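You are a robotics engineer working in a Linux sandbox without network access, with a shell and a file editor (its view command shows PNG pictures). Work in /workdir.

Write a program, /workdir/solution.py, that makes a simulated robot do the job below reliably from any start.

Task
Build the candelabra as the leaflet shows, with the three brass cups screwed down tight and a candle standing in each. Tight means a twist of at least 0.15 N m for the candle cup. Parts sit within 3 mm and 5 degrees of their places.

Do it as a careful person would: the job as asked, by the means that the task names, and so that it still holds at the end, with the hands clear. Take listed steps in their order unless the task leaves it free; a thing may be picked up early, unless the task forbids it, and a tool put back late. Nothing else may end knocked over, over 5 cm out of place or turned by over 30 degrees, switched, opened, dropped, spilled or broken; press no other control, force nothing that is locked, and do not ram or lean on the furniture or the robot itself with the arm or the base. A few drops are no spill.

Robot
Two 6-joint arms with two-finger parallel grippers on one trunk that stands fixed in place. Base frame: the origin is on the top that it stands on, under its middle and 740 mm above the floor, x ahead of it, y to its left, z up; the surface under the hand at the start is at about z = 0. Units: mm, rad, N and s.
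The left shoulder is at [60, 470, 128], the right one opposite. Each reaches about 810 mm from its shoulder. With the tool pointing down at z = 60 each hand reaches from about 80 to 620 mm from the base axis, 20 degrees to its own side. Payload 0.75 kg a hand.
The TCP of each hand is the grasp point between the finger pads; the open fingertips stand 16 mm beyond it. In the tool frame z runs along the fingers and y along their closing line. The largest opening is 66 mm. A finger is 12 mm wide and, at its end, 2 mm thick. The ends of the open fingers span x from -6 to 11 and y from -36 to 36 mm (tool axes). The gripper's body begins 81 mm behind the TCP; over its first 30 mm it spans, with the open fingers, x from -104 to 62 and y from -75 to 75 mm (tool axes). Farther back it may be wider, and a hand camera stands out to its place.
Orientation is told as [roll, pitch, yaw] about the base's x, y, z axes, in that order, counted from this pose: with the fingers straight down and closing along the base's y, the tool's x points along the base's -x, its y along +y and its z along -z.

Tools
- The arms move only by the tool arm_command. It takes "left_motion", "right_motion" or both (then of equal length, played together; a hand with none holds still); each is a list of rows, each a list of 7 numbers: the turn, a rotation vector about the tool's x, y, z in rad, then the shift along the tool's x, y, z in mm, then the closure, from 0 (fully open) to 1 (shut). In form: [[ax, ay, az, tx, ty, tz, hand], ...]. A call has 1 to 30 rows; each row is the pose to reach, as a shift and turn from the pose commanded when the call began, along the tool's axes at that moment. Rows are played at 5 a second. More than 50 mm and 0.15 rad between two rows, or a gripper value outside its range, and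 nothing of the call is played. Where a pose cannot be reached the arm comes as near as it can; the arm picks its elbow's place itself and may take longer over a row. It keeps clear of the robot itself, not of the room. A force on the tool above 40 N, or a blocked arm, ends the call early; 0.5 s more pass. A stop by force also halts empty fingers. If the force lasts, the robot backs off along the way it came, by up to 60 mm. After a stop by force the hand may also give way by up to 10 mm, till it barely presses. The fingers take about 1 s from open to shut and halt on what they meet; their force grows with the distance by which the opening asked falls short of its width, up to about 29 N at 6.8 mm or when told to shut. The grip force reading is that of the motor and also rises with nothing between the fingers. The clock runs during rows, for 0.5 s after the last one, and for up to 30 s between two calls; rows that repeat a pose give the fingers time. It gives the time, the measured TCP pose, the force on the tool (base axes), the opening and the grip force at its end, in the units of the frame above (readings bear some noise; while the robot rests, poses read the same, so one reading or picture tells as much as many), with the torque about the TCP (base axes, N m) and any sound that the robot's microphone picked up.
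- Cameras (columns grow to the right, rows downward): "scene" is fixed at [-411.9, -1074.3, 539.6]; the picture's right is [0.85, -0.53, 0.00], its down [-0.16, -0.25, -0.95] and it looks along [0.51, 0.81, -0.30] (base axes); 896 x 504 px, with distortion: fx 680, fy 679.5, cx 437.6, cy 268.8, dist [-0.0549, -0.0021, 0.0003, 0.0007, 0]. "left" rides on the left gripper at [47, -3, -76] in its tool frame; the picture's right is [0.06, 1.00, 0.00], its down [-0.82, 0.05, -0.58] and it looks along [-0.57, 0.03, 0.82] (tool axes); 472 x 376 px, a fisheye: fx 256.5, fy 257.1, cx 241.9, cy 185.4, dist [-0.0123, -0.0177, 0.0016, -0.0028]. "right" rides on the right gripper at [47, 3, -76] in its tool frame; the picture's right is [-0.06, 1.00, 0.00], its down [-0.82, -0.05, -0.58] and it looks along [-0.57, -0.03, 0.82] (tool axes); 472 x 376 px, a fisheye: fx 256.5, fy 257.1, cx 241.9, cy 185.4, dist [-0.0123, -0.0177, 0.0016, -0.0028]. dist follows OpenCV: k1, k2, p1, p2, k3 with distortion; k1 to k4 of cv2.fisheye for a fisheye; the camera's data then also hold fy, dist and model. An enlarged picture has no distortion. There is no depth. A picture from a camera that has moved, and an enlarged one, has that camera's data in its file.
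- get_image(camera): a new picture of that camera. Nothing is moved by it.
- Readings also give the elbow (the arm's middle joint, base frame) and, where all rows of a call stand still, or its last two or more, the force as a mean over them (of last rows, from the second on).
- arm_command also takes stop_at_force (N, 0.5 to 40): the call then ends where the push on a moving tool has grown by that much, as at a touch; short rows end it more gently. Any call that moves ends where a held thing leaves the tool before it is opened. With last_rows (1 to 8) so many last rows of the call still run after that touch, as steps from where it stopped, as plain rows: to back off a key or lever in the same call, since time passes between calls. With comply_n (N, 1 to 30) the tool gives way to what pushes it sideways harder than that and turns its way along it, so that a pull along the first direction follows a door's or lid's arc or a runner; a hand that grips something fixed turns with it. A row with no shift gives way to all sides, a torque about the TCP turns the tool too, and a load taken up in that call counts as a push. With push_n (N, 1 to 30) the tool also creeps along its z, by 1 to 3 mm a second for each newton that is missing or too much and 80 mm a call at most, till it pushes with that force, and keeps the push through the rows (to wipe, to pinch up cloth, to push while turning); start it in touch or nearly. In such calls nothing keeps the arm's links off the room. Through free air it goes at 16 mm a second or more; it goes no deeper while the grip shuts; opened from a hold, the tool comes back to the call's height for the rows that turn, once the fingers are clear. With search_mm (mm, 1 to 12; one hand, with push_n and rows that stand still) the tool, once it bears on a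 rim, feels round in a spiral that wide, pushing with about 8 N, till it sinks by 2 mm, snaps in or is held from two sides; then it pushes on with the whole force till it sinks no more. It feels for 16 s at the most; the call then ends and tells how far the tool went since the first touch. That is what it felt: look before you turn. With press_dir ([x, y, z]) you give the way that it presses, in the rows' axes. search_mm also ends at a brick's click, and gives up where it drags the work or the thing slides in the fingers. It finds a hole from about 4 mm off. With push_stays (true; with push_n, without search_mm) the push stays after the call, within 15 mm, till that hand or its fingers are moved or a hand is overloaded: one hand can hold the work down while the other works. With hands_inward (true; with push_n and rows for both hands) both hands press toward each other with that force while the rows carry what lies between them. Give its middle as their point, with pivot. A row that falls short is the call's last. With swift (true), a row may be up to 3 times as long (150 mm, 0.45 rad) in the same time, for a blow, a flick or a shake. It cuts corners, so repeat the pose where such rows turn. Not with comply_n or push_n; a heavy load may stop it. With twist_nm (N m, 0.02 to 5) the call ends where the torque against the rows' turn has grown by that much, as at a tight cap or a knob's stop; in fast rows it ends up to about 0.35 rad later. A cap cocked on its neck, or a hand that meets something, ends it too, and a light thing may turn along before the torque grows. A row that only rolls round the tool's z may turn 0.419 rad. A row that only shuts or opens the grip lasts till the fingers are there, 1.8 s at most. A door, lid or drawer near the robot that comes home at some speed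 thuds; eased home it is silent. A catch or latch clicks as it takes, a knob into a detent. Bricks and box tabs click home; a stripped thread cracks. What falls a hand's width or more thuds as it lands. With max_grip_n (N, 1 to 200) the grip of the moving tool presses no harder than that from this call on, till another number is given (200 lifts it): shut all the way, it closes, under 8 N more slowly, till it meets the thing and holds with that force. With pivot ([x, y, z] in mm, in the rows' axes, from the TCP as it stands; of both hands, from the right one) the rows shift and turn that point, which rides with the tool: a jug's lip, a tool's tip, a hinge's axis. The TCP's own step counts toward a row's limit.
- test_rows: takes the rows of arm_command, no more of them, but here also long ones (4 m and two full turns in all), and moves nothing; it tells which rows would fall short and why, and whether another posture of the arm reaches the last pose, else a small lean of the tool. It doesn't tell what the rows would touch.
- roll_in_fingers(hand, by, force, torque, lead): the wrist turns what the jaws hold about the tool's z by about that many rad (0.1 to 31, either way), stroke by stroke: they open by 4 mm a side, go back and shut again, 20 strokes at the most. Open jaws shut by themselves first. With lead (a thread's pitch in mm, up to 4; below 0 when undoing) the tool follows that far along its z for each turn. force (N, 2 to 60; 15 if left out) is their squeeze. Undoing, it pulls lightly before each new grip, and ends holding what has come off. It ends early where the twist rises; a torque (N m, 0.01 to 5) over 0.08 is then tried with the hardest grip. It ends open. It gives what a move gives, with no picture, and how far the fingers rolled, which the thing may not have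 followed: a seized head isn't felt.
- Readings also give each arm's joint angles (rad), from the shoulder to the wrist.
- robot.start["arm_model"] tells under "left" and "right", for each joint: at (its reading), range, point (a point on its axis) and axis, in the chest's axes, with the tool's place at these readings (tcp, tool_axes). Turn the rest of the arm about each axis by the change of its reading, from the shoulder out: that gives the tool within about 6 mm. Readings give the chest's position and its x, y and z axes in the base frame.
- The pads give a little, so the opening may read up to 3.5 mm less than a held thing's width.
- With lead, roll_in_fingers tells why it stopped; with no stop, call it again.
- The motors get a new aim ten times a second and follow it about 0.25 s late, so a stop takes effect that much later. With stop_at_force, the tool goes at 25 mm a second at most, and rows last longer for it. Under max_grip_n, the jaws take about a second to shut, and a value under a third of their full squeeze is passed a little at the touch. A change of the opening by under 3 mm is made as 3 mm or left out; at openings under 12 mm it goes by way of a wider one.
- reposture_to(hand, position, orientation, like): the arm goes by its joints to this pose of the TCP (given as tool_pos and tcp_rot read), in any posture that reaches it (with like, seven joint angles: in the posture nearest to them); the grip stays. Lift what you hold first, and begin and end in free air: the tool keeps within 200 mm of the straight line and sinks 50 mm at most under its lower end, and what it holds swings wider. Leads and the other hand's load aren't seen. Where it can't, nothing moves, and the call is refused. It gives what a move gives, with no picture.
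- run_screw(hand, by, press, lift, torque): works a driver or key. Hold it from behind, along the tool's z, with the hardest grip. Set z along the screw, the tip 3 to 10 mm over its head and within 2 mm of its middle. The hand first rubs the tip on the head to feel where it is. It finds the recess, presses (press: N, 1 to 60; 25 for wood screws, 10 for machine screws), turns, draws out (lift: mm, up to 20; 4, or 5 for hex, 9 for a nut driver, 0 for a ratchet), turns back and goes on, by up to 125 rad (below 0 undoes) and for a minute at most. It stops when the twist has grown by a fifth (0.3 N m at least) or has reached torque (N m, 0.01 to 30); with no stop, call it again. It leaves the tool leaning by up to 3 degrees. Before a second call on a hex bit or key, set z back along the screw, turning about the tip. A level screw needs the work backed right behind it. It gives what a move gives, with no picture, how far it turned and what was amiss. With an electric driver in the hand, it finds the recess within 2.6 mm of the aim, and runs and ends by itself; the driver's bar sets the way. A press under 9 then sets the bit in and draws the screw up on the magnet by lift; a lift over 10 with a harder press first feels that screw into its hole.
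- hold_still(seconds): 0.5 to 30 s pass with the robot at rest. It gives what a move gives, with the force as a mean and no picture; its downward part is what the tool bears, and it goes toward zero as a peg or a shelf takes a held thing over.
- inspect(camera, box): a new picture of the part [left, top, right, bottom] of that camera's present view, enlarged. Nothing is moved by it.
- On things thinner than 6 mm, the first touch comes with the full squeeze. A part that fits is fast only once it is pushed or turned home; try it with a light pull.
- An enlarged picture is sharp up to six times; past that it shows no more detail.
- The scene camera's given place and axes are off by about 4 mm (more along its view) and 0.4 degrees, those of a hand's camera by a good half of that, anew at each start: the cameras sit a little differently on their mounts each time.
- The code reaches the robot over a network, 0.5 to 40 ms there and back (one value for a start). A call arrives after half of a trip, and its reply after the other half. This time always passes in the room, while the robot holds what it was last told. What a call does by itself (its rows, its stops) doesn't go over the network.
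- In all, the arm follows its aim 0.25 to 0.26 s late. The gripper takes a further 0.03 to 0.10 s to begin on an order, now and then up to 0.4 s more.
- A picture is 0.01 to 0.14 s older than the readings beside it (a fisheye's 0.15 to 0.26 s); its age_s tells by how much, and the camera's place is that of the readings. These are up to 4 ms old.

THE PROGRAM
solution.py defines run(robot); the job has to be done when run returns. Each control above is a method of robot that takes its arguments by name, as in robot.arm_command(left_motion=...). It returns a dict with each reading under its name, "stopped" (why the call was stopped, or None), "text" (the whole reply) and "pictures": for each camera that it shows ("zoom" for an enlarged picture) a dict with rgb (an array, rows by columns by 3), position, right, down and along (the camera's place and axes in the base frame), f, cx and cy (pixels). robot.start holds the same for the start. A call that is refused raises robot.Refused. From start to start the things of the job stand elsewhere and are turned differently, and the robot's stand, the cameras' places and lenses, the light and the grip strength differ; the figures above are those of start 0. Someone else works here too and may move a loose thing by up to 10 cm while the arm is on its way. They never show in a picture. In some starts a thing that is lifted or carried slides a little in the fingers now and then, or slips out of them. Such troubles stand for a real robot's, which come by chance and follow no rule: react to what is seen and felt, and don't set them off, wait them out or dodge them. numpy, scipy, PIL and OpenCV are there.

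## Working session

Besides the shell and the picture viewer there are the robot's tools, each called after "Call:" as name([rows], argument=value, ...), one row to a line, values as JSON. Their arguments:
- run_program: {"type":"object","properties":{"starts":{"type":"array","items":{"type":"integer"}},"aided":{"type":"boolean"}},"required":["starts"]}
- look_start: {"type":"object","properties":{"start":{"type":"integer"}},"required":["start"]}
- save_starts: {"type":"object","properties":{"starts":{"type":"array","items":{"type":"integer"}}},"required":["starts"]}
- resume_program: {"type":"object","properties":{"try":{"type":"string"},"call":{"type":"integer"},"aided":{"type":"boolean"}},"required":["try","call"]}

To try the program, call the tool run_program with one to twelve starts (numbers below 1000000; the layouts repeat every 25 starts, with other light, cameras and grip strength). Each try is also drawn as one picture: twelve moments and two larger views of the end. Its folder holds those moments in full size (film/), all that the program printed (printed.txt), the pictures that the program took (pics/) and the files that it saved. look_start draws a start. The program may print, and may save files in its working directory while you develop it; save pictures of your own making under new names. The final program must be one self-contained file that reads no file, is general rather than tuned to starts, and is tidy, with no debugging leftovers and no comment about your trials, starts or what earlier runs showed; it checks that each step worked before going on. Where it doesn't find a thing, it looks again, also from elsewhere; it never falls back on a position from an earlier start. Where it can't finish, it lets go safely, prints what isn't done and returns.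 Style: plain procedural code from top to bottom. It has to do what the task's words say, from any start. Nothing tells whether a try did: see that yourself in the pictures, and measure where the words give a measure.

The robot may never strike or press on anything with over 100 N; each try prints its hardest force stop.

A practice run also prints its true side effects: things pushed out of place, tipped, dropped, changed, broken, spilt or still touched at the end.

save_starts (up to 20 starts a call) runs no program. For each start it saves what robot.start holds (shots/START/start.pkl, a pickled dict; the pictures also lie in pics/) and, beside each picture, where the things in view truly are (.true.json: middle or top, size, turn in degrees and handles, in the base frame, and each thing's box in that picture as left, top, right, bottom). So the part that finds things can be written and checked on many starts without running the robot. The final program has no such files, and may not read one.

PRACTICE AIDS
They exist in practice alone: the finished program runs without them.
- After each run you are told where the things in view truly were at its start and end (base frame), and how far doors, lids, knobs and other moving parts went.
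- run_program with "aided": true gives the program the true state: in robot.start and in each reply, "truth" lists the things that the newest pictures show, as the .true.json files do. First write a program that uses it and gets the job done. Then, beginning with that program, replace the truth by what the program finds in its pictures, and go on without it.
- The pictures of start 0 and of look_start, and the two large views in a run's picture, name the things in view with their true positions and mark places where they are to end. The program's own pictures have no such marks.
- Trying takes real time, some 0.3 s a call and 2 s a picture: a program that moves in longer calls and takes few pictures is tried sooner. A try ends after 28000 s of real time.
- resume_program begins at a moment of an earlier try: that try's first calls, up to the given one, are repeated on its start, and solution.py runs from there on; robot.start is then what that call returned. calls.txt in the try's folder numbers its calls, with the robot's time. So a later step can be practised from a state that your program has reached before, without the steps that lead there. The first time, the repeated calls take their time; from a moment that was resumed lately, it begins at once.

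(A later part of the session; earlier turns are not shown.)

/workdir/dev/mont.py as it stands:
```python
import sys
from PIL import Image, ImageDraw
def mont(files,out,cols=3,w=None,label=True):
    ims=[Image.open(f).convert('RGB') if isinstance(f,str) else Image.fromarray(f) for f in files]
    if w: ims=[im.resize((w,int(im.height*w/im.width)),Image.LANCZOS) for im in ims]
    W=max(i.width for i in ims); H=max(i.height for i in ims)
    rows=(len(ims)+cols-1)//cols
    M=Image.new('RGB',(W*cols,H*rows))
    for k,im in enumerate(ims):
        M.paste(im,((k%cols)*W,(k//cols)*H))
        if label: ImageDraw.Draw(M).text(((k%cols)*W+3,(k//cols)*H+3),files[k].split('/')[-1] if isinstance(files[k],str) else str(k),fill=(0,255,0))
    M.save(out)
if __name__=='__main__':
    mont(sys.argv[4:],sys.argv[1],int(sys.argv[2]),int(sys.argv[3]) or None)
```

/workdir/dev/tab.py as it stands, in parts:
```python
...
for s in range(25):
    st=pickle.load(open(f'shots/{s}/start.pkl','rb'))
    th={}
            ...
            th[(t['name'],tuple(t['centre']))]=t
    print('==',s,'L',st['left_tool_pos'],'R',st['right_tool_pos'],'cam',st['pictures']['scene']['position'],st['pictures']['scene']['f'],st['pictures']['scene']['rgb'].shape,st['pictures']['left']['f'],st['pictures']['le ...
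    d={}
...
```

View /workdir/dev/a.png

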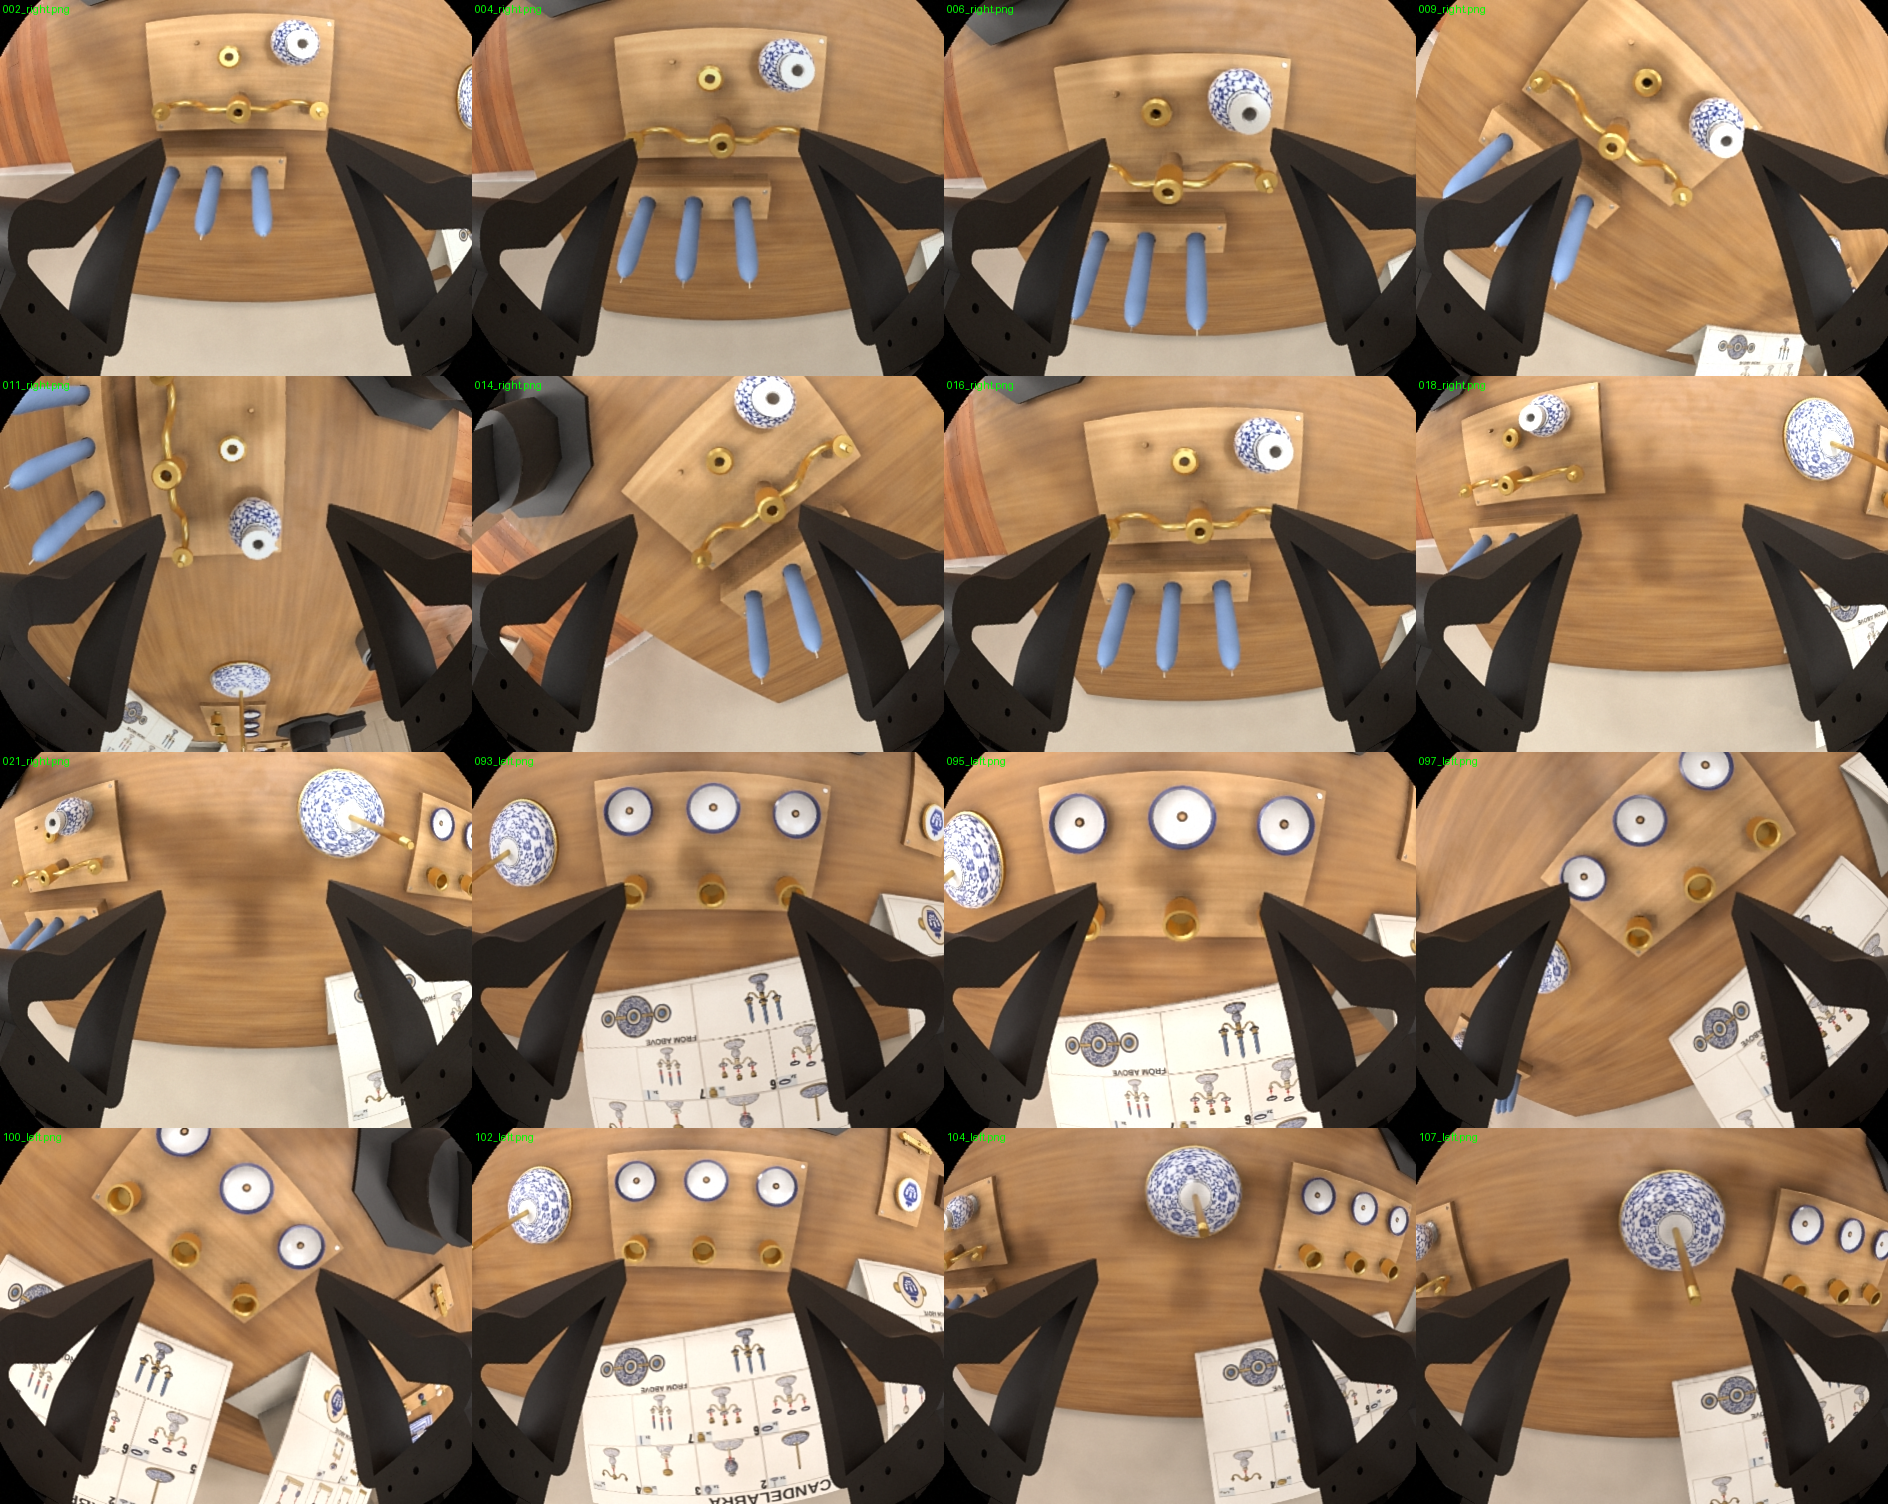

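```bash
cd /workdir; cat > dev/geo.py <<'E'
import numpy as np, cv2
from scipy.spatial.transform import Rotation as Rot
def camR(p): return np.array([p['right'],p['down'],p['along']],float).T
def proj_cam(p,Q):
    Q=np.atleast_2d(Q)
    fy=p.get('fy',p['f'])
    if p.get('model')=='fisheye':
        r=np.hypot(Q[:,0],Q[:,1]); th=np.arctan2(r,Q[:,2]); k=p['dist']; t2=th*th
        td=th*(1+t2*(k[0]+t2*(k[1]+t2*(k[2]+t2*k[3]))))
        s=td/np.maximum(r,1e-9)
        return np.c_[p['f']*Q[:,0]*s+p['cx'],fy*Q[:,1]*s+p['cy']]
    x=Q[:,0]/Q[:,2]; y=Q[:,1]/Q[:,2]
    if 'dist' in p:
        k=p['dist']; r2=x*x+y*y; s=1+k[0]*r2+k[1]*r2*r2+k[4]*r2**3
        x,y=x*s+2*k[2]*x*y+k[3]*(r2+2*x*x), y*s+k[2]*(r2+2*y*y)+2*k[3]*x*y
    return np.c_[p['f']*x+p['cx'],fy*y+p['cy']]
def proj(p,P,pose=None):
    c,R=pose if pose else (np.array(p['position']),camR(p))
    return proj_cam(p,(np.atleast_2d(P)-c)@R)
def circle(c,r,z,n=40):
    a=np.linspace(0,2*np.pi,n,endpoint=False)
    return np.c_[c[0]+r*np.cos(a),c[1]+r*np.sin(a),np.full(n,z)]
E
cat > /tmp/o.py <<'E'
import sys; sys.path.insert(0,'/workdir/dev')
from geo import *; from mont import mont; import pickle
L=pickle.load(open('runs/005_start3/log.pkl','rb'))
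ims=[]
for e in [L[i] for i in (1,4,8,9,11,15)]:
    p=e['pic']; im=cv2.resize(p['rgb'],None,fx=1.3,fy=1.3)
    for t in e['truth']:
        if t['name'] in('leaflet',): continue
        c=t['centre']; r=t['size'][1]/2; z=t['foot_top_z'][1]
        cs=[(r,z)]
        if 'foot' in t['name']: cs=[(62,5),(4,166)]
        if 'stem' in t['name']: cs=[(14,z)]
        if 'candle' in t['name'] and 'dinner' in t['name']: cs=[(10,30),(1,z)]
        for r,z in cs:
            for u in proj(p,circle(c,r,z)): cv2.circle(im,tuple(np.int32(u*1.3)),1,(255,0,0),-1)
    ims.append(im)
mont(ims,'dev/a.png',3)
E
python3 /tmp/o.py
cat > dev/exp2.py <<'E'
import numpy as np, pickle, time, os, sys
sys.path.insert(0,'/workdir/dev')
from geo import *
R0=np.diag([-1.,1,-1])
def rot_of(rpy): return Rot.from_euler('xyz',rpy).as_matrix()@R0
def run(robot):
    log=[]
    st={'r':robot.start}
    def pose(h): return np.array(st['r'][h+'_tool_pos']), rot_of(st['r'][h+'_tcp_rot'])
    def go(h,p,R,g=0,step=30,hold=0):
        p0,Rc=pose(h)
        d=Rc.T@(np.array(p)-p0); w=Rot.from_matrix(Rc.T@R).as_rotvec()
        n=int(max(1,np.ceil(np.linalg.norm(d)/step),np.ceil(np.linalg.norm(w)/0.12)))
        rows=[[*(w*(i+1)/n),*(d*(i+1)/n),g] for i in range(n)]
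        r=robot.arm_command(**{h+'_motion':[list(map(float,x)) for x in rows]})
        st['r']=r
        q,Rq=pose(h)
        print(h,np.round(p,1),'err',np.round(q-p,1),np.round(np.degrees(Rot.from_matrix(Rq@R.T).as_rotvec()),2),r['stopped'], r['text'][:200] if not r['text'].startswith('t:') else '')
        return r
    def snap(h,boxes=()):
        t=time.time()
        r=robot.get_image(camera=h)
        log.append(dict(h=h,pic=r['pictures'][h],read={k:v for k,v in st['r'].items() if k!='pictures'},truth=r.get('truth'),zooms=[]))
        for b in boxes:
            r=robot.inspect(camera=h,box=b)
            z=r['pictures']['zoom']; log[-1]['zooms'].append(z)
            print(b,{k:(v if k!='rgb' else v.shape) for k,v in z.items()},time.time()-t); t=time.time()
    go('right',[260,-310,200],R0); snap('right',[[0,0,472,376],[120,20,360,210],[200,50,280,110],[290,10,370,100],[240,100,280,160]])
    go('left',[260,350,140],R0); snap('left',[[100,20,380,210],[200,30,280,110],[200,130,280,200]])
    go('left',[260,350,260],R0)
    go('right',[260,-310,260],R0)
    go('right',[260,-150,260],rot_of([0,0,1.57]));snap('right')
    go('right',[268,-40,150],rot_of([0,-0.9,1.57]));snap('right',[[160,60,320,260]])
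    go('right',[268,-40,100],rot_of([0,-0.9,1.57]));snap('right',[[160,60,320,260]])
    pickle.dump(log,open('log.pkl','wb'))
E
cp dev/exp2.py solution.py
```

```text
(no output)
```

View /workdir/dev/a.png

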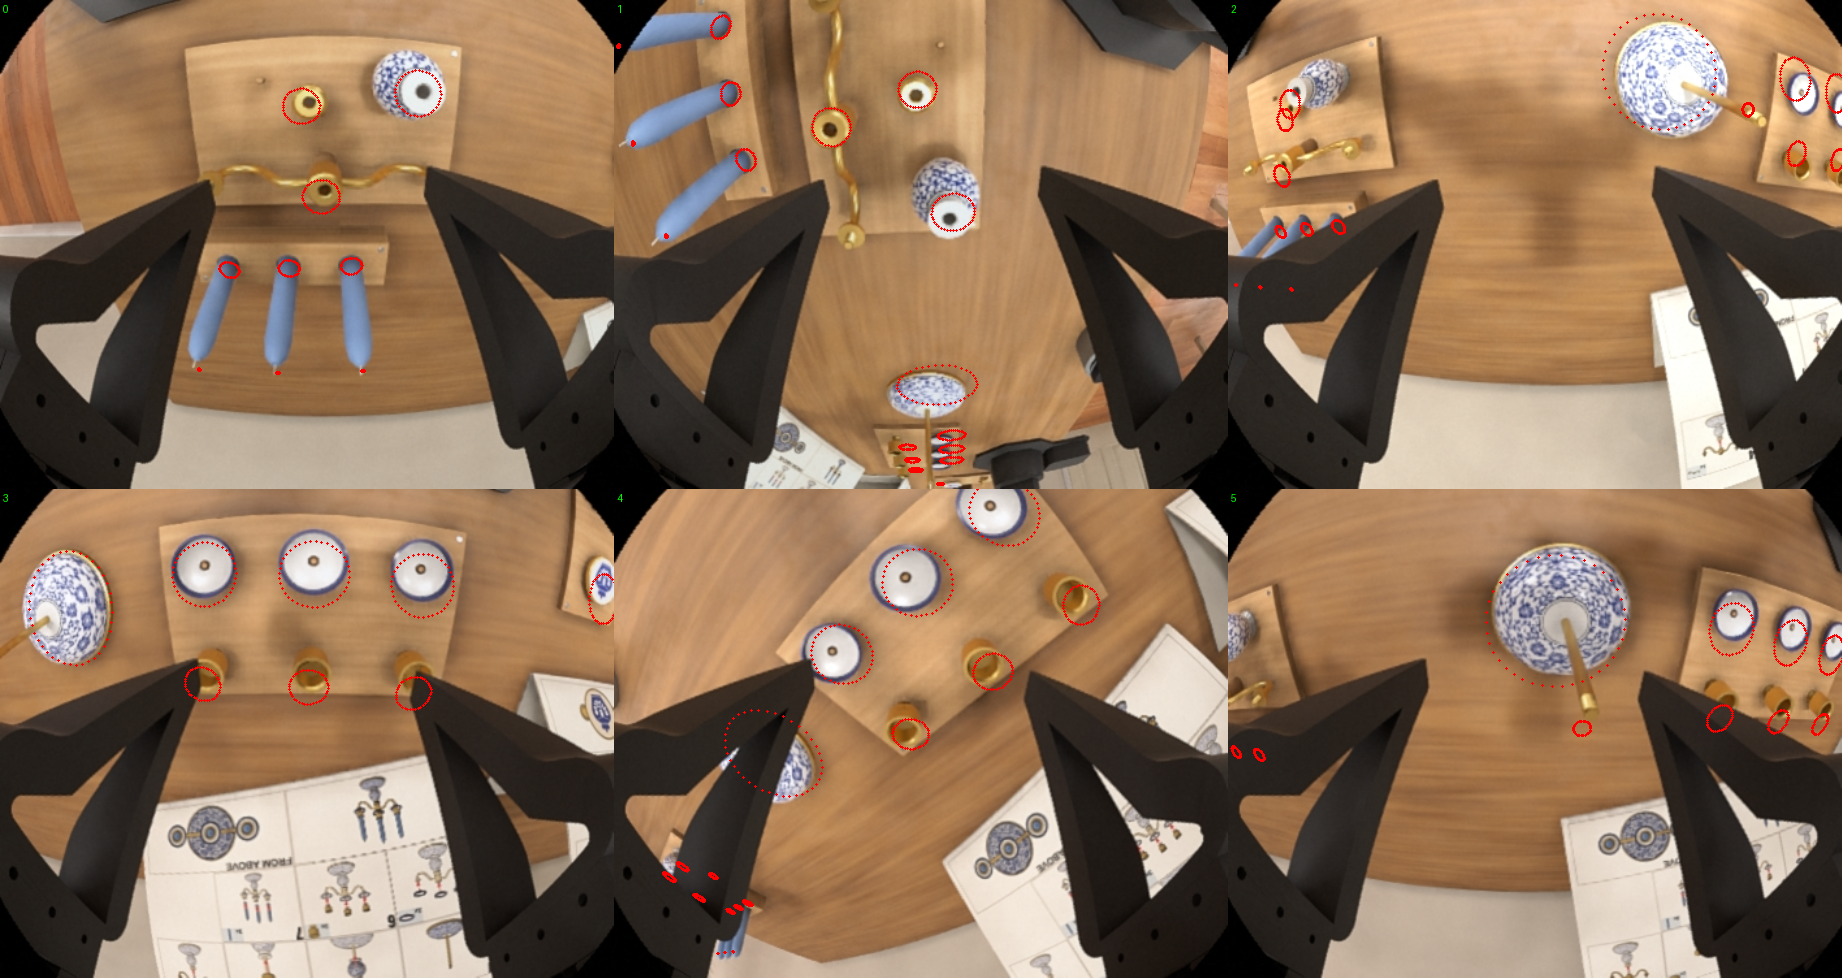

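Call:
run_program(starts=[3], aided=true)

```text
start 3: the program ran to its end; ended at 14 s after 22 calls; force stops 0; side effects: none; picture: runs/006_start3/film.png
truly, at the start (base frame, mm): candelabra foot middle [268.0, 102.0, 83.0], turned -89.0 degrees; china stem middle [245.0, -250.0, 50.0], turned 180.0 degrees; brass collar middle [264.0, -322.0, 19.0], turned 175.0 degrees; brass arm middle [320.0, -310.0, 42.0], turned -90.0 degrees; drip pan middle [248.0, 435.0, 19.0], turned 180.0 degrees; dinner candle middle [415.0, -285.0, 78.0], turned 180.0 degrees; drip pan middle [248.0, 350.0, 19.0], turned 180.0 degrees; dinner candle middle [415.0, -345.0, 78.0], turned 180.0 degrees; drip pan middle [248.0, 265.0, 19.0], turned 180.0 degrees; dinner candle middle [415.0, -405.0, 78.0], turned 180.0 degrees; candle cup middle [332.0, 435.0, 30.0], turned 180.0 degrees; candle cup middle [332.0, 350.0, 30.0], turned 180.0 degrees; candle cup middle [332.0, 265.0, 30.0], turned 180.0 degrees; leaflet middle [588.0, 347.0, 133.0], turned -75.0 degrees
truly, at the end (base frame, mm): candelabra foot middle [268.0, 102.0, 83.0], turned -89.0 degrees; china stem middle [245.0, -250.0, 50.0], turned 180.0 degrees; brass collar middle [264.0, -322.0, 19.0], turned 175.0 degrees; brass arm middle [320.0, -310.0, 42.0], turned -90.0 degrees; drip pan middle [248.0, 435.0, 19.0], turned 180.0 degrees; dinner candle middle [415.0, -285.0, 78.0], turned 180.0 degrees; drip pan middle [248.0, 350.0, 19.0], turned 180.0 degrees; dinner candle middle [415.0, -345.0, 78.0], turned 180.0 degrees; drip pan middle [248.0, 265.0, 19.0], turned 180.0 degrees; dinner candle middle [415.0, -405.0, 78.0], turned 180.0 degrees; candle cup middle [332.0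, 435.0, 30.0], turned 180.0 degrees; candle cup middle [332.0, 350.0, 30.0], turned 180.0 degrees; candle cup middle [332.0, 265.0, 30.0], turned 180.0 degrees; leaflet middle [588.0, 347.0, 133.0], turned -75.0 degrees; jar medallion middle [210.0, 650.0, 16.0], turned -90.0 degrees; brass bridge middle [120.0, 650.0, 24.0], turned -90.0 degrees
: (472, 472, 3)} 0.3525819778442383
[290, 10, 370, 100] {'position': array([ 214. , -307. ,  275.3]), 'right': array([6.030e-02, 9.982e-01, 2.000e-04]), 'down': array([ 0.8195, -0.0495,  0.5709]), 'along': array([ 0.5698, -0.0343, -0.821 ]), 'f': 799.0, 'cx': -118.3, 'cy': 751.7, 'age_s': 0.24, 'rgb': (472, 472, 3)} 0.36002111434936523
[240, 100, 280, 160] {'position': array([ 214. , -307. ,  275.3]), 'right': array([6.030e-02, 9.982e-01, 1.000e-04]), 'down': array([ 0.8195, -0.0495,  0.5709]), 'along': array([ 0.5698, -0.0343, -0.8211]), 'f': 1760.8, 'cx': 105.6, 'cy': 629.4, 'age_s': 0.237, 'rgb': (472, 472, 3)} 0.32900071144104004
left [260 350 140] err [ 1.9 -3.2 -0.5] [-0.23  0.    0.  ] None 
[100, 20, 380, 210] {'position': array([214.9, 344.7, 214.5]), 'right': array([-0.0591,  0.9983, -0.0032]), 'down': array([0.817 , 0.0502, 0.5744]), 'along': array([ 0.5735,  0.0314, -0.8185]), 'f': 314.1, 'cx': 240.1, 'cy': 358.7, 'age_s': 0.185, 'rgb': (472, 472, 3)} 0.8129360675811768
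[200, 30, 280, 110] {'position': array([214.8, 344.7, 214.4]), 'right': array([-0.059 ,  0.9983, -0.0032]), 'down': array([0.817 , 0.0501, 0.5744]), 'along': array([ 0.5735,  0.0313, -0.8185]), 'f': 1171.6, 'cx': 246.2, 'cy': 826.1, 'age_s': 0.172, 'rgb': (472, 472, 3)} 0.3642559051513672
[200, 130, 280, 200] {'position': array([214.8, 344.8, 214.3]), 'right': array([-0.0589,  0.9983, -0.0032]), 'down': array([0.817 , 0.0501, 0.5744]), 'along': array([ 0.5735,  0.0313, -0.8185]), 'f': 1476.9, 'cx': 247.3, 'cy': 356.9, 'age_s': 0.192, 'rgb': (472, 472, 3)} 0.33675456047058105
left [260 350 260] err [-1.   3.  -3.3] [-0.11  0.17  0.  ] None 
right [ 260 -310  260] err [-3.  -2.  -4.8] [-0.12  0.52  0.12] None 
right [ 260 -150  260] err [ 0.6 -0.1  7.2] [ 0.23 -0.8  -0.46] None 
right [268 -40 150] err [0.3 3.  4.7] [ 0.47 -0.6   0.67] None 
[160, 60, 320, 260] {'position': array([ 266.1, -125.9,  164.5]), 'right': array([-0.999 ,  0.0281,  0.0361]), 'down': array([0.0375, 0.0492, 0.9981]), 'along': array([ 0.0263,  0.9984, -0.0502]), 'f': 544.6, 'cx': 240.8, 'cy': 302.5, 'age_s': 0.232, 'rgb': (472, 472, 3)} 1.1010088920593262
right [268 -40 100] err [-0.2 -1.2 -0.5] [ 0.17 -0.25  0.14] None 
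[160, 60, 320, 260] {'position': array([ 264.5, -130. ,  109.8]), 'right': array([-0.9984,  0.0375,  0.0432]), 'down': array([0.0451, 0.0544, 0.9975]), 'along': array([ 0.035 ,  0.9978, -0.056 ]), 'f': 544.6, 'cx': 240.8, 'cy': 302.5, 'age_s': 0.237, 'rgb': (472, 472, 3)} 0.8169591426849365
```

```bash
cd /workdir; cut -c1-20,170-330 runs/006_start3/printed.txt | grep "^\["; python3 dev/mont.py dev/a.png 4 0 $(ls runs/006_start3/pics/*zoom.png) runs/006_start3/pics/021_right.png; ls runs/006_start3/pics/
```

```text
[0, 0, 472, 376] {'pray([ 0.5701, -0.0342, -0.8209]), 'f': 110.0, 'cx': 235.8, 'cy': 235.8, 'age_s': 0.247, 'rgb': (472, 472, 3)} 0.8873677253723145
[120, 20, 360, 210]  array([ 0.57  , -0.0342, -0.8209]), 'f': 383.4, 'cx': 240.5, 'cy': 378.6, 'age_s': 0.234, 'rgb': (472, 472, 3)} 0.3905208110809326
[200, 50, 280, 110]  array([ 0.5699, -0.0343, -0.821 ]), 'f': 1349.4, 'cx': 247.0, 'cy': 838.8, 'age_s': 0.254, 'rgb': (472, 472, 3)} 0.3525819778442383
[290, 10, 370, 100]  array([ 0.5698, -0.0343, -0.821 ]), 'f': 799.0, 'cx': -118.3, 'cy': 751.7, 'age_s': 0.24, 'rgb': (472, 472, 3)} 0.36002111434936523
[240, 100, 280, 160]: array([ 0.5698, -0.0343, -0.8211]), 'f': 1760.8, 'cx': 105.6, 'cy': 629.4, 'age_s': 0.237, 'rgb': (472, 472, 3)} 0.32900071144104004
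[100, 20, 380, 210] 735,  0.0314, -0.8185]), 'f': 314.1, 'cx': 240.1, 'cy': 358.7, 'age_s': 0.185, 'rgb': (472, 472, 3)} 0.8129360675811768
[200, 30, 280, 110] 735,  0.0313, -0.8185]), 'f': 1171.6, 'cx': 246.2, 'cy': 826.1, 'age_s': 0.172, 'rgb': (472, 472, 3)} 0.3642559051513672
[200, 130, 280, 200]5735,  0.0313, -0.8185]), 'f': 1476.9, 'cx': 247.3, 'cy': 356.9, 'age_s': 0.192, 'rgb': (472, 472, 3)} 0.33675456047058105
[160, 60, 320, 260] 0.0263,  0.9984, -0.0502]), 'f': 544.6, 'cx': 240.8, 'cy': 302.5, 'age_s': 0.232, 'rgb': (472, 472, 3)} 1.1010088920593262
[160, 60, 320, 260] 0.035 ,  0.9978, -0.056 ]), 'f': 544.6, 'cx': 240.8, 'cy': 302.5, 'age_s': 0.237, 'rgb': (472, 472, 3)} 0.8169591426849365
000_left.json
000_left.png
000_right.json
000_right.png
000_scene.json
000_scene.png
002_right.json
002_right.png
003_zoom.json
003_zoom.png
004_zoom.json
004_zoom.png
005_zoom.json
005_zoom.png
006_zoom.json
006_zoom.png
007_zoom.json
007_zoom.png
009_left.json
009_left.png
010_zoom.json
010_zoom.png
011_zoom.json
011_zoom.png
012_zoom.json
012_zoom.png
017_right.json
017_right.png
020_right.json
020_right.png
021_zoom.json
021_zoom.png
023_right.json
023_right.png
024_zoom.json
024_zoom.pngTraceback (most recent call last):
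  File "/workdir/dev/mont.py", line 14, in <module>
    mont(sys.argv[4:],sys.argv[1],int(sys.argv[2]),int(sys.argv[3]) or None)
    ~~~~^^^^^^^^^^^^^^^^^^^^^^^^^^^^^^^^^^^^^^^^^^^^^^^^^^^^^^^^^^^^^^^^^^^^
  File "/workdir/dev/mont.py", line 4, in mont
    ims=[Image.open(f).convert('RGB') if isinstance(f,str) else Image.fromarray(f) for f in files]
         ~~~~~~~~~~^^^
    fp = builtins.open(filename, "rb")
FileNotFoundError: [Errno 2] No such file or directory: 'runs/006_start3/pics/021_right.png'
```

View /workdir/dev/a.png

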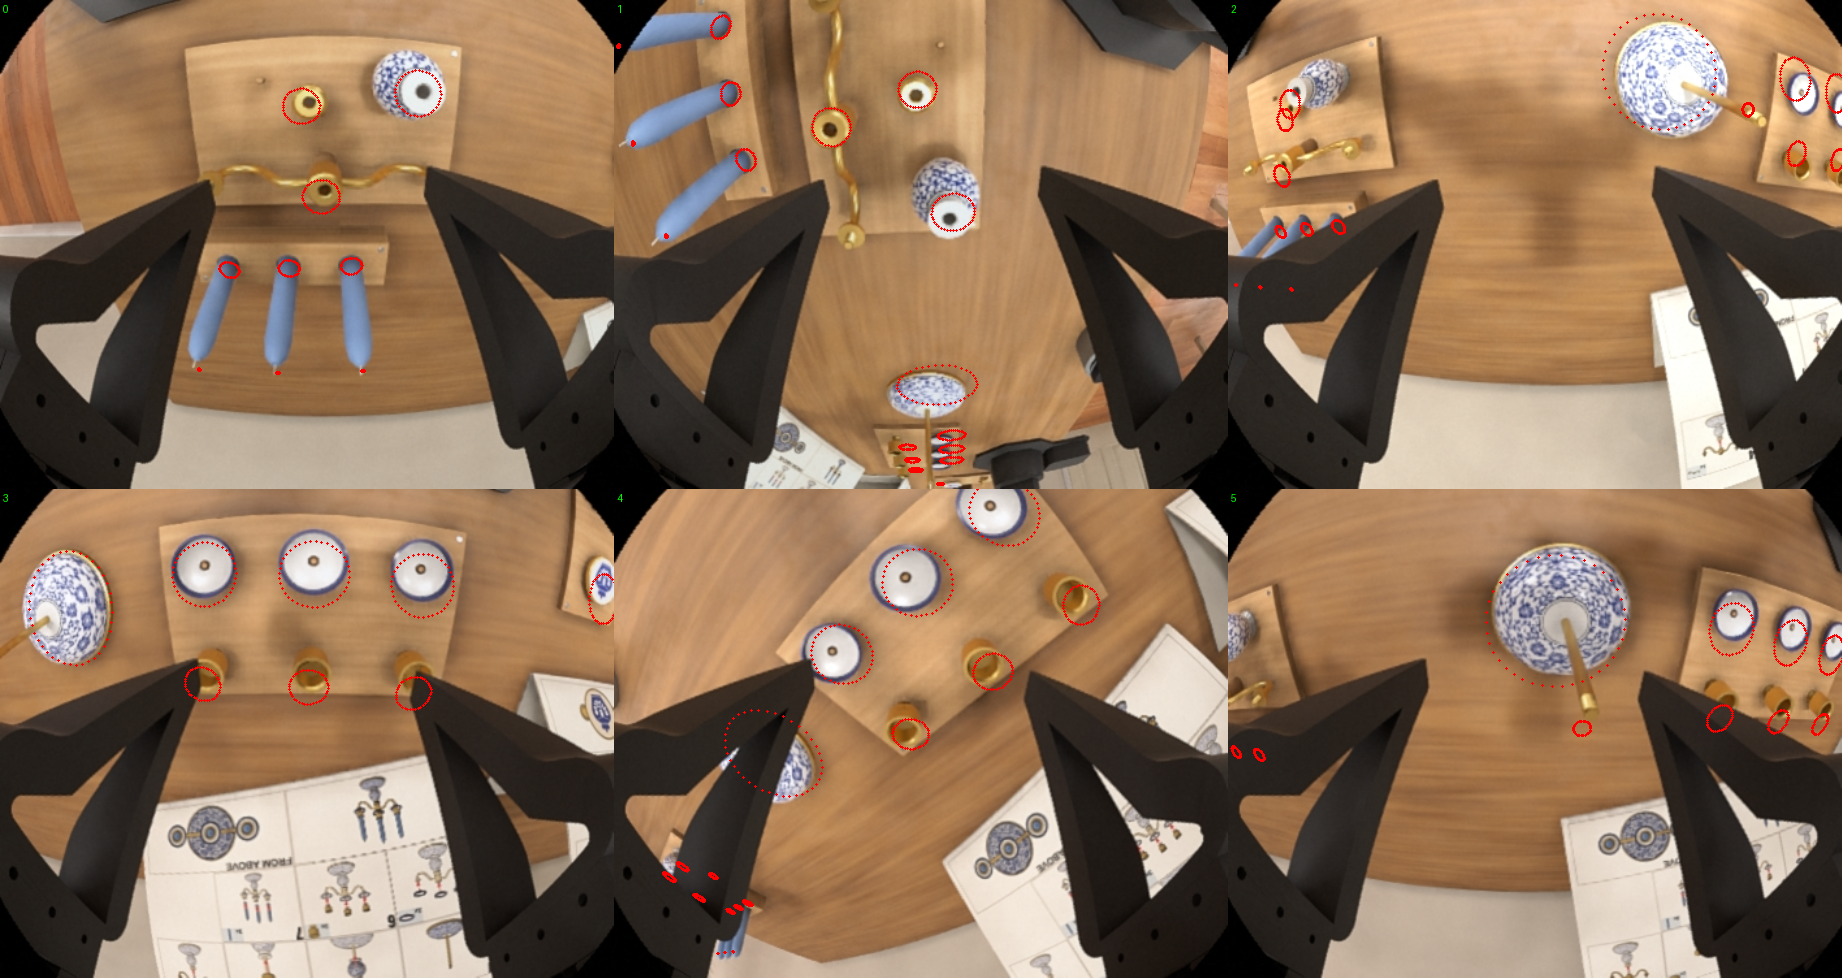

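```bash
cd /workdir; python3 dev/mont.py dev/a.png 4 0 $(ls runs/006_start3/pics/*zoom.png) runs/006_start3/pics/023_right.png
```

```text
(no output)
```

View /workdir/dev/a.png

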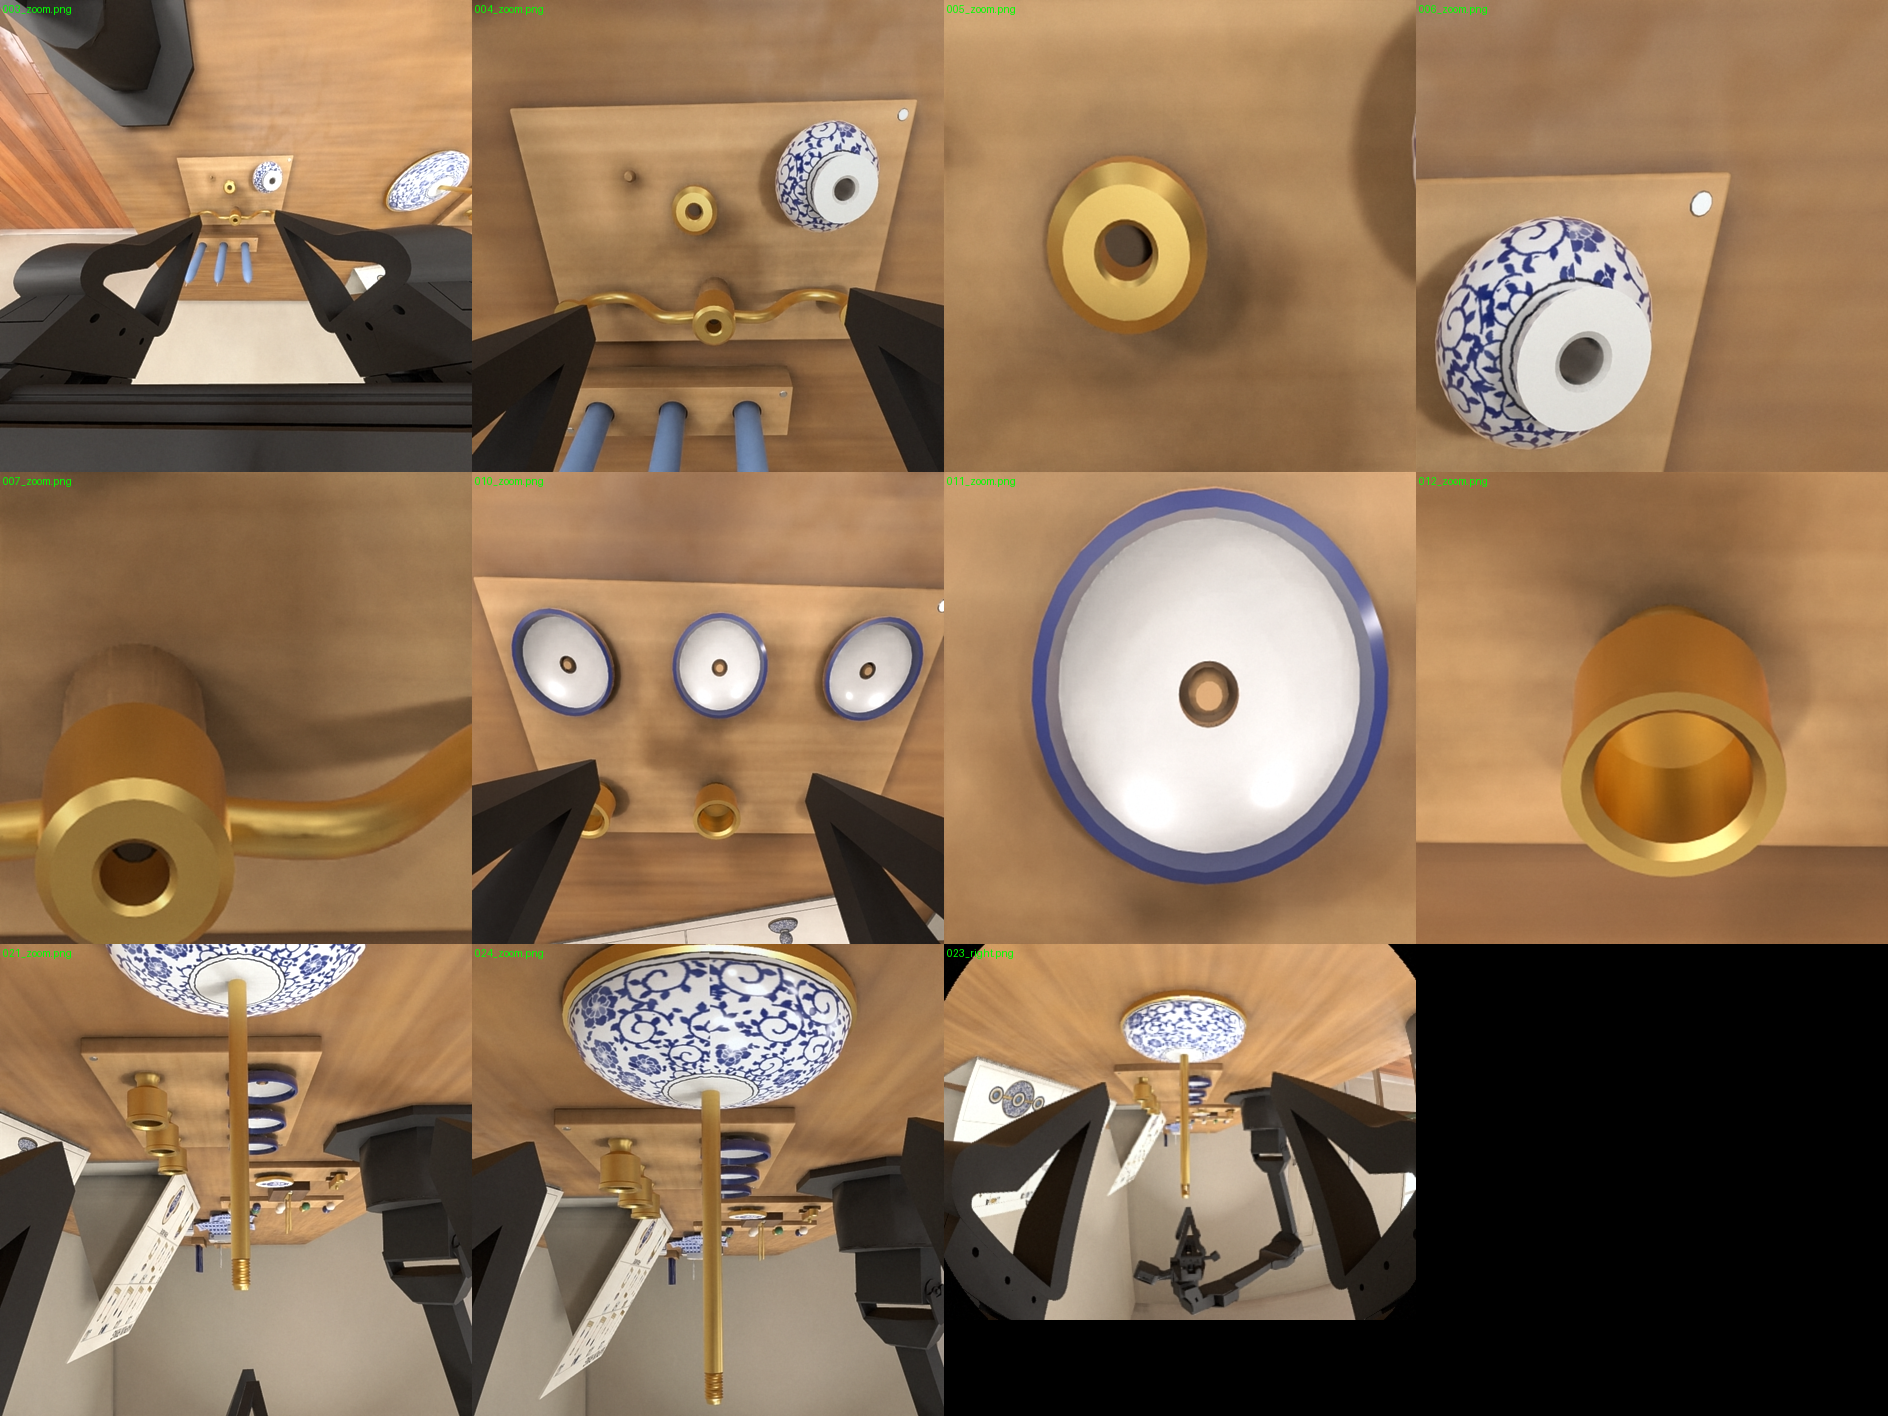

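```bash
cd /workdir
cat > /tmp/o.py <<'E'
import sys; sys.path.insert(0,'/workdir/dev')
from geo import *; import pickle
np.set_printoptions(precision=2,suppress=True,linewidth=200)
R0=np.diag([-1.,1,-1])
def rot_of(rpy): return Rot.from_euler('xyz',rpy).as_matrix()@R0
def fk(m,q):
    R=np.eye(3); t=np.zeros(3)
    for j in range(7):
        if j==2: continue
        a=np.array(m['axis'][j]); a/=np.linalg.norm(a); p=np.array(m['point'][j])
        Rj=Rot.from_rotvec(a*(q[j]-m['at'][j])).as_matrix()
        t=t+R@(p-Rj@p); R=R@Rj
    return R@np.array(m['tcp'])+t+[0,0,128], R@np.array(m['tool_axes']).T
st=pickle.load(open('shots/3/start.pkl','rb'))
for s in (0,1,2,3):
  st2=pickle.load(open(f'shots/{s}/start.pkl','rb'))
  for h in ('left','right'):
    m=st2['arm_model'][h]; p,R=fk(m,np.zeros(7)); print(s,h,'zero',p,np.degrees(Rot.from_matrix(R@R0).as_rotvec()), [np.round(np.linalg.norm(np.subtract(m['point'][a],m['point'][b])),2) for a,b in((1,3),(3,5),(5,6))], np.linalg.norm(np.subtract(m['point'][5],m['tcp'])))
for f in('runs/005_start3/log.pkl','runs/006_start3/log.pkl'):
  for e in pickle.load(open(f,'rb')):
    h=e['h']; r=e['read']; q=r[h+'_joint angles']
    p,R=fk(st['arm_model'][h],q); Rr=rot_of(r[h+'_tcp_rot'])
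    c=np.array(e['pic']['position'])
    print(h,np.array(q),p-r[h+'_tool_pos'],np.degrees(Rot.from_matrix(R@Rr.T).as_rotvec()),'cam',Rr.T@(c-r[h+'_tool_pos']),np.degrees(Rot.from_matrix(Rr.T@camR(e['pic'])).as_rotvec()))
E
python3 /tmp/o.py
```

```text
0 left zero [119.31 469.96 927.84] [  0.06 179.96  -0.01] [np.float64(305.83), np.float64(300.04), np.float64(104.81)] 199.8193434079894
0 right zero [ 119.49 -470.02  927.78] [ -0.07 179.96  -0.01] [np.float64(305.92), np.float64(299.99), np.float64(104.82)] 199.7292917926662
1 left zero [119.49 470.02 927.72] [  0.09 179.95   0.  ] [np.float64(305.86), np.float64(300.0), np.float64(104.71)] 199.72385936587548
1 right zero [ 119.39 -470.03  927.76] [ -0.08 179.95  -0.  ] [np.float64(305.82), np.float64(300.05), np.float64(104.72)] 199.73357254102277
2 left zero [119.59 469.98 927.86] [  0.07 179.97  -0.  ] [np.float64(305.92), np.float64(299.98), np.float64(104.81)] 199.82467315124023
2 right zero [ 119.48 -469.95  927.72] [ -0.06 179.96  -0.  ] [np.float64(305.89), np.float64(299.96), np.float64(104.71)] 199.72115561452173
3 left zero [119.44 470.   927.73] [  0.08 179.96  -0.  ] [np.float64(305.89), np.float64(299.97), np.float64(104.71)] 199.72135589365502
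3 right zero [ 119.41 -470.01  927.71] [ -0.09 179.95   0.01] [np.float64(305.88), np.float64(299.96), np.float64(104.71)] 199.72566184644376
right [ 0.63 -0.27  0.    1.78  0.    1.65  0.63] [-0.18  0.42  0.36] [0.05 0.07 0.  ] cam [ 47.51   2.56 -76.07] [-26.83 -28.51  90.26]
right [ 0.68 -0.32  0.    1.99  0.    1.49  0.67] [-0.14  0.07  0.11] [0.01 0.05 0.  ] cam [ 47.39   2.55 -75.57] [-26.83 -28.57  90.34]
right [ 0.83 -0.32  0.    2.11  0.    1.35  0.83] [0.22 0.29 0.54] [ 0.1  -0.03 -0.05] cam [ 47.29   2.78 -75.91] [-26.91 -28.5   90.31]
right [ 0.68 -0.33  0.    2.01 -0.    1.48 -0.13] [-0.01 -0.29 -0.19] [-0.06 -0.02 -0.04] cam [ 47.54   2.85 -75.82] [-26.87 -28.57  90.26]
right [ 0.67 -0.33  0.    2.    0.    1.49 -0.9 ] [ 0.05  0.06 -0.65] [-0.03  0.04 -0.05] cam [ 47.12   3.13 -75.7 ] [-26.79 -28.53  90.22]
right [ 0.67 -0.33  0.    2.    0.    1.49  1.47] [-0.25  0.25 -0.04] [0.04 0.06 0.01] cam [ 47.07   2.32 -75.96] [-26.8  -28.54  90.31]
right [ 0.67 -0.33  0.    2.   -0.    1.49  0.67] [ 0.02 -0.09 -0.25] [-0.09 -0.05  0.07] cam [ 47.36   2.49 -75.68] [-26.88 -28.6   90.21]
right [0.99 0.31 0.   1.04 0.   1.8  0.99] [-0.03 -0.13  0.92] [ 0.07 -0.08 -0.05] cam [ 47.47   2.87 -76.02] [-26.9  -28.57  90.27]
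right [1.11 0.79 0.   0.2  0.   2.16 1.11] [-0.04  0.01 -0.32] [ 0.02  0.02 -0.04] cam [ 47.38   2.3  -75.73] [-26.87 -28.58  90.3 ]
left [ 0.55 -0.4   0.    2.05  0.    1.5   0.55] [-0.14 -0.21  0.31] [-0.08  0.03  0.04] cam [ 47.22  -2.06 -75.11] [-28.06 -26.51  83.71]
left [ 0.55 -0.38  0.    2.23  0.    1.29  0.54] [-0.31 -0.13  0.02] [-0.04  0.08 -0.02] cam [ 46.79  -2.08 -74.9 ] [-28.04 -26.48  83.67]
left [ 0.54 -0.4   0.    2.07  0.    1.49 -0.26] [ 0.1  -0.32 -0.05] [-0.09  0.06  0.05] cam [ 47.59  -2.28 -75.15] [-28.05 -26.47  83.64]
left [ 0.53 -0.41  0.    2.07  0.    1.5   1.32] [ 0.11 -0.14  0.15] [ 0.   -0.06 -0.  ] cam [ 46.42  -2.76 -74.93] [-28.06 -26.53  83.64]
left [ 0.53 -0.41  0.    1.87  0.    1.7   0.53] [-0.04  0.51 -0.06] [0.02 0.04 0.04] cam [ 46.84  -1.98 -75.41] [-28.06 -26.52  83.65]
left [ 1.1   0.29  0.    1.06 -0.    1.8   1.09] [0.32 0.27 0.6 ] [ 0.01  0.02 -0.04] cam [ 46.61  -2.28 -75.5 ] [-28.07 -26.41  83.74]
left [ 1.16  0.25  0.    1.29 -0.    1.64  1.15] [0.18 0.05 0.17] [-0.06 -0.02 -0.06] cam [ 46.93  -1.93 -75.03] [-28.09 -26.46  83.73]
right [ 0.67 -0.33  0.    2.    0.    1.47  0.67] [ 0.25 -0.16  0.01] [-0.02 -0.03  0.05] cam [ 47.68   2.5  -75.86] [-26.92 -28.54  90.25]
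left [ 0.55 -0.36  0.    2.24  0.    1.26  0.55] [-0.02 -0.09  0.39] [ 0.05 -0.03  0.03] cam [ 46.9   -2.5  -75.09] [-28.09 -26.4   83.68]
right [ 1.02  0.07  0.    1.36 -0.01  1.71 -0.55] [-0.09  0.05 -0.08] [-0.05  0.06 -0.13] cam [ 47.04   3.32 -76.04] [-26.78 -28.54  90.31]
right [ 0.92  0.08  0.    2.    1.11  0.56 -1.49] [-0.36 -0.17 -0.58] [-0.08  0.09 -0.02] cam [ 46.93   3.16 -76.11] [-26.8  -28.63  90.22]
right [ 0.92  0.17  0.    2.08  1.4   0.5  -1.82] [-0.17  0.39  0.88] [ 0.05 -0.04  0.02] cam [ 46.81   3.41 -76.17] [-26.79 -28.59  90.24]
```

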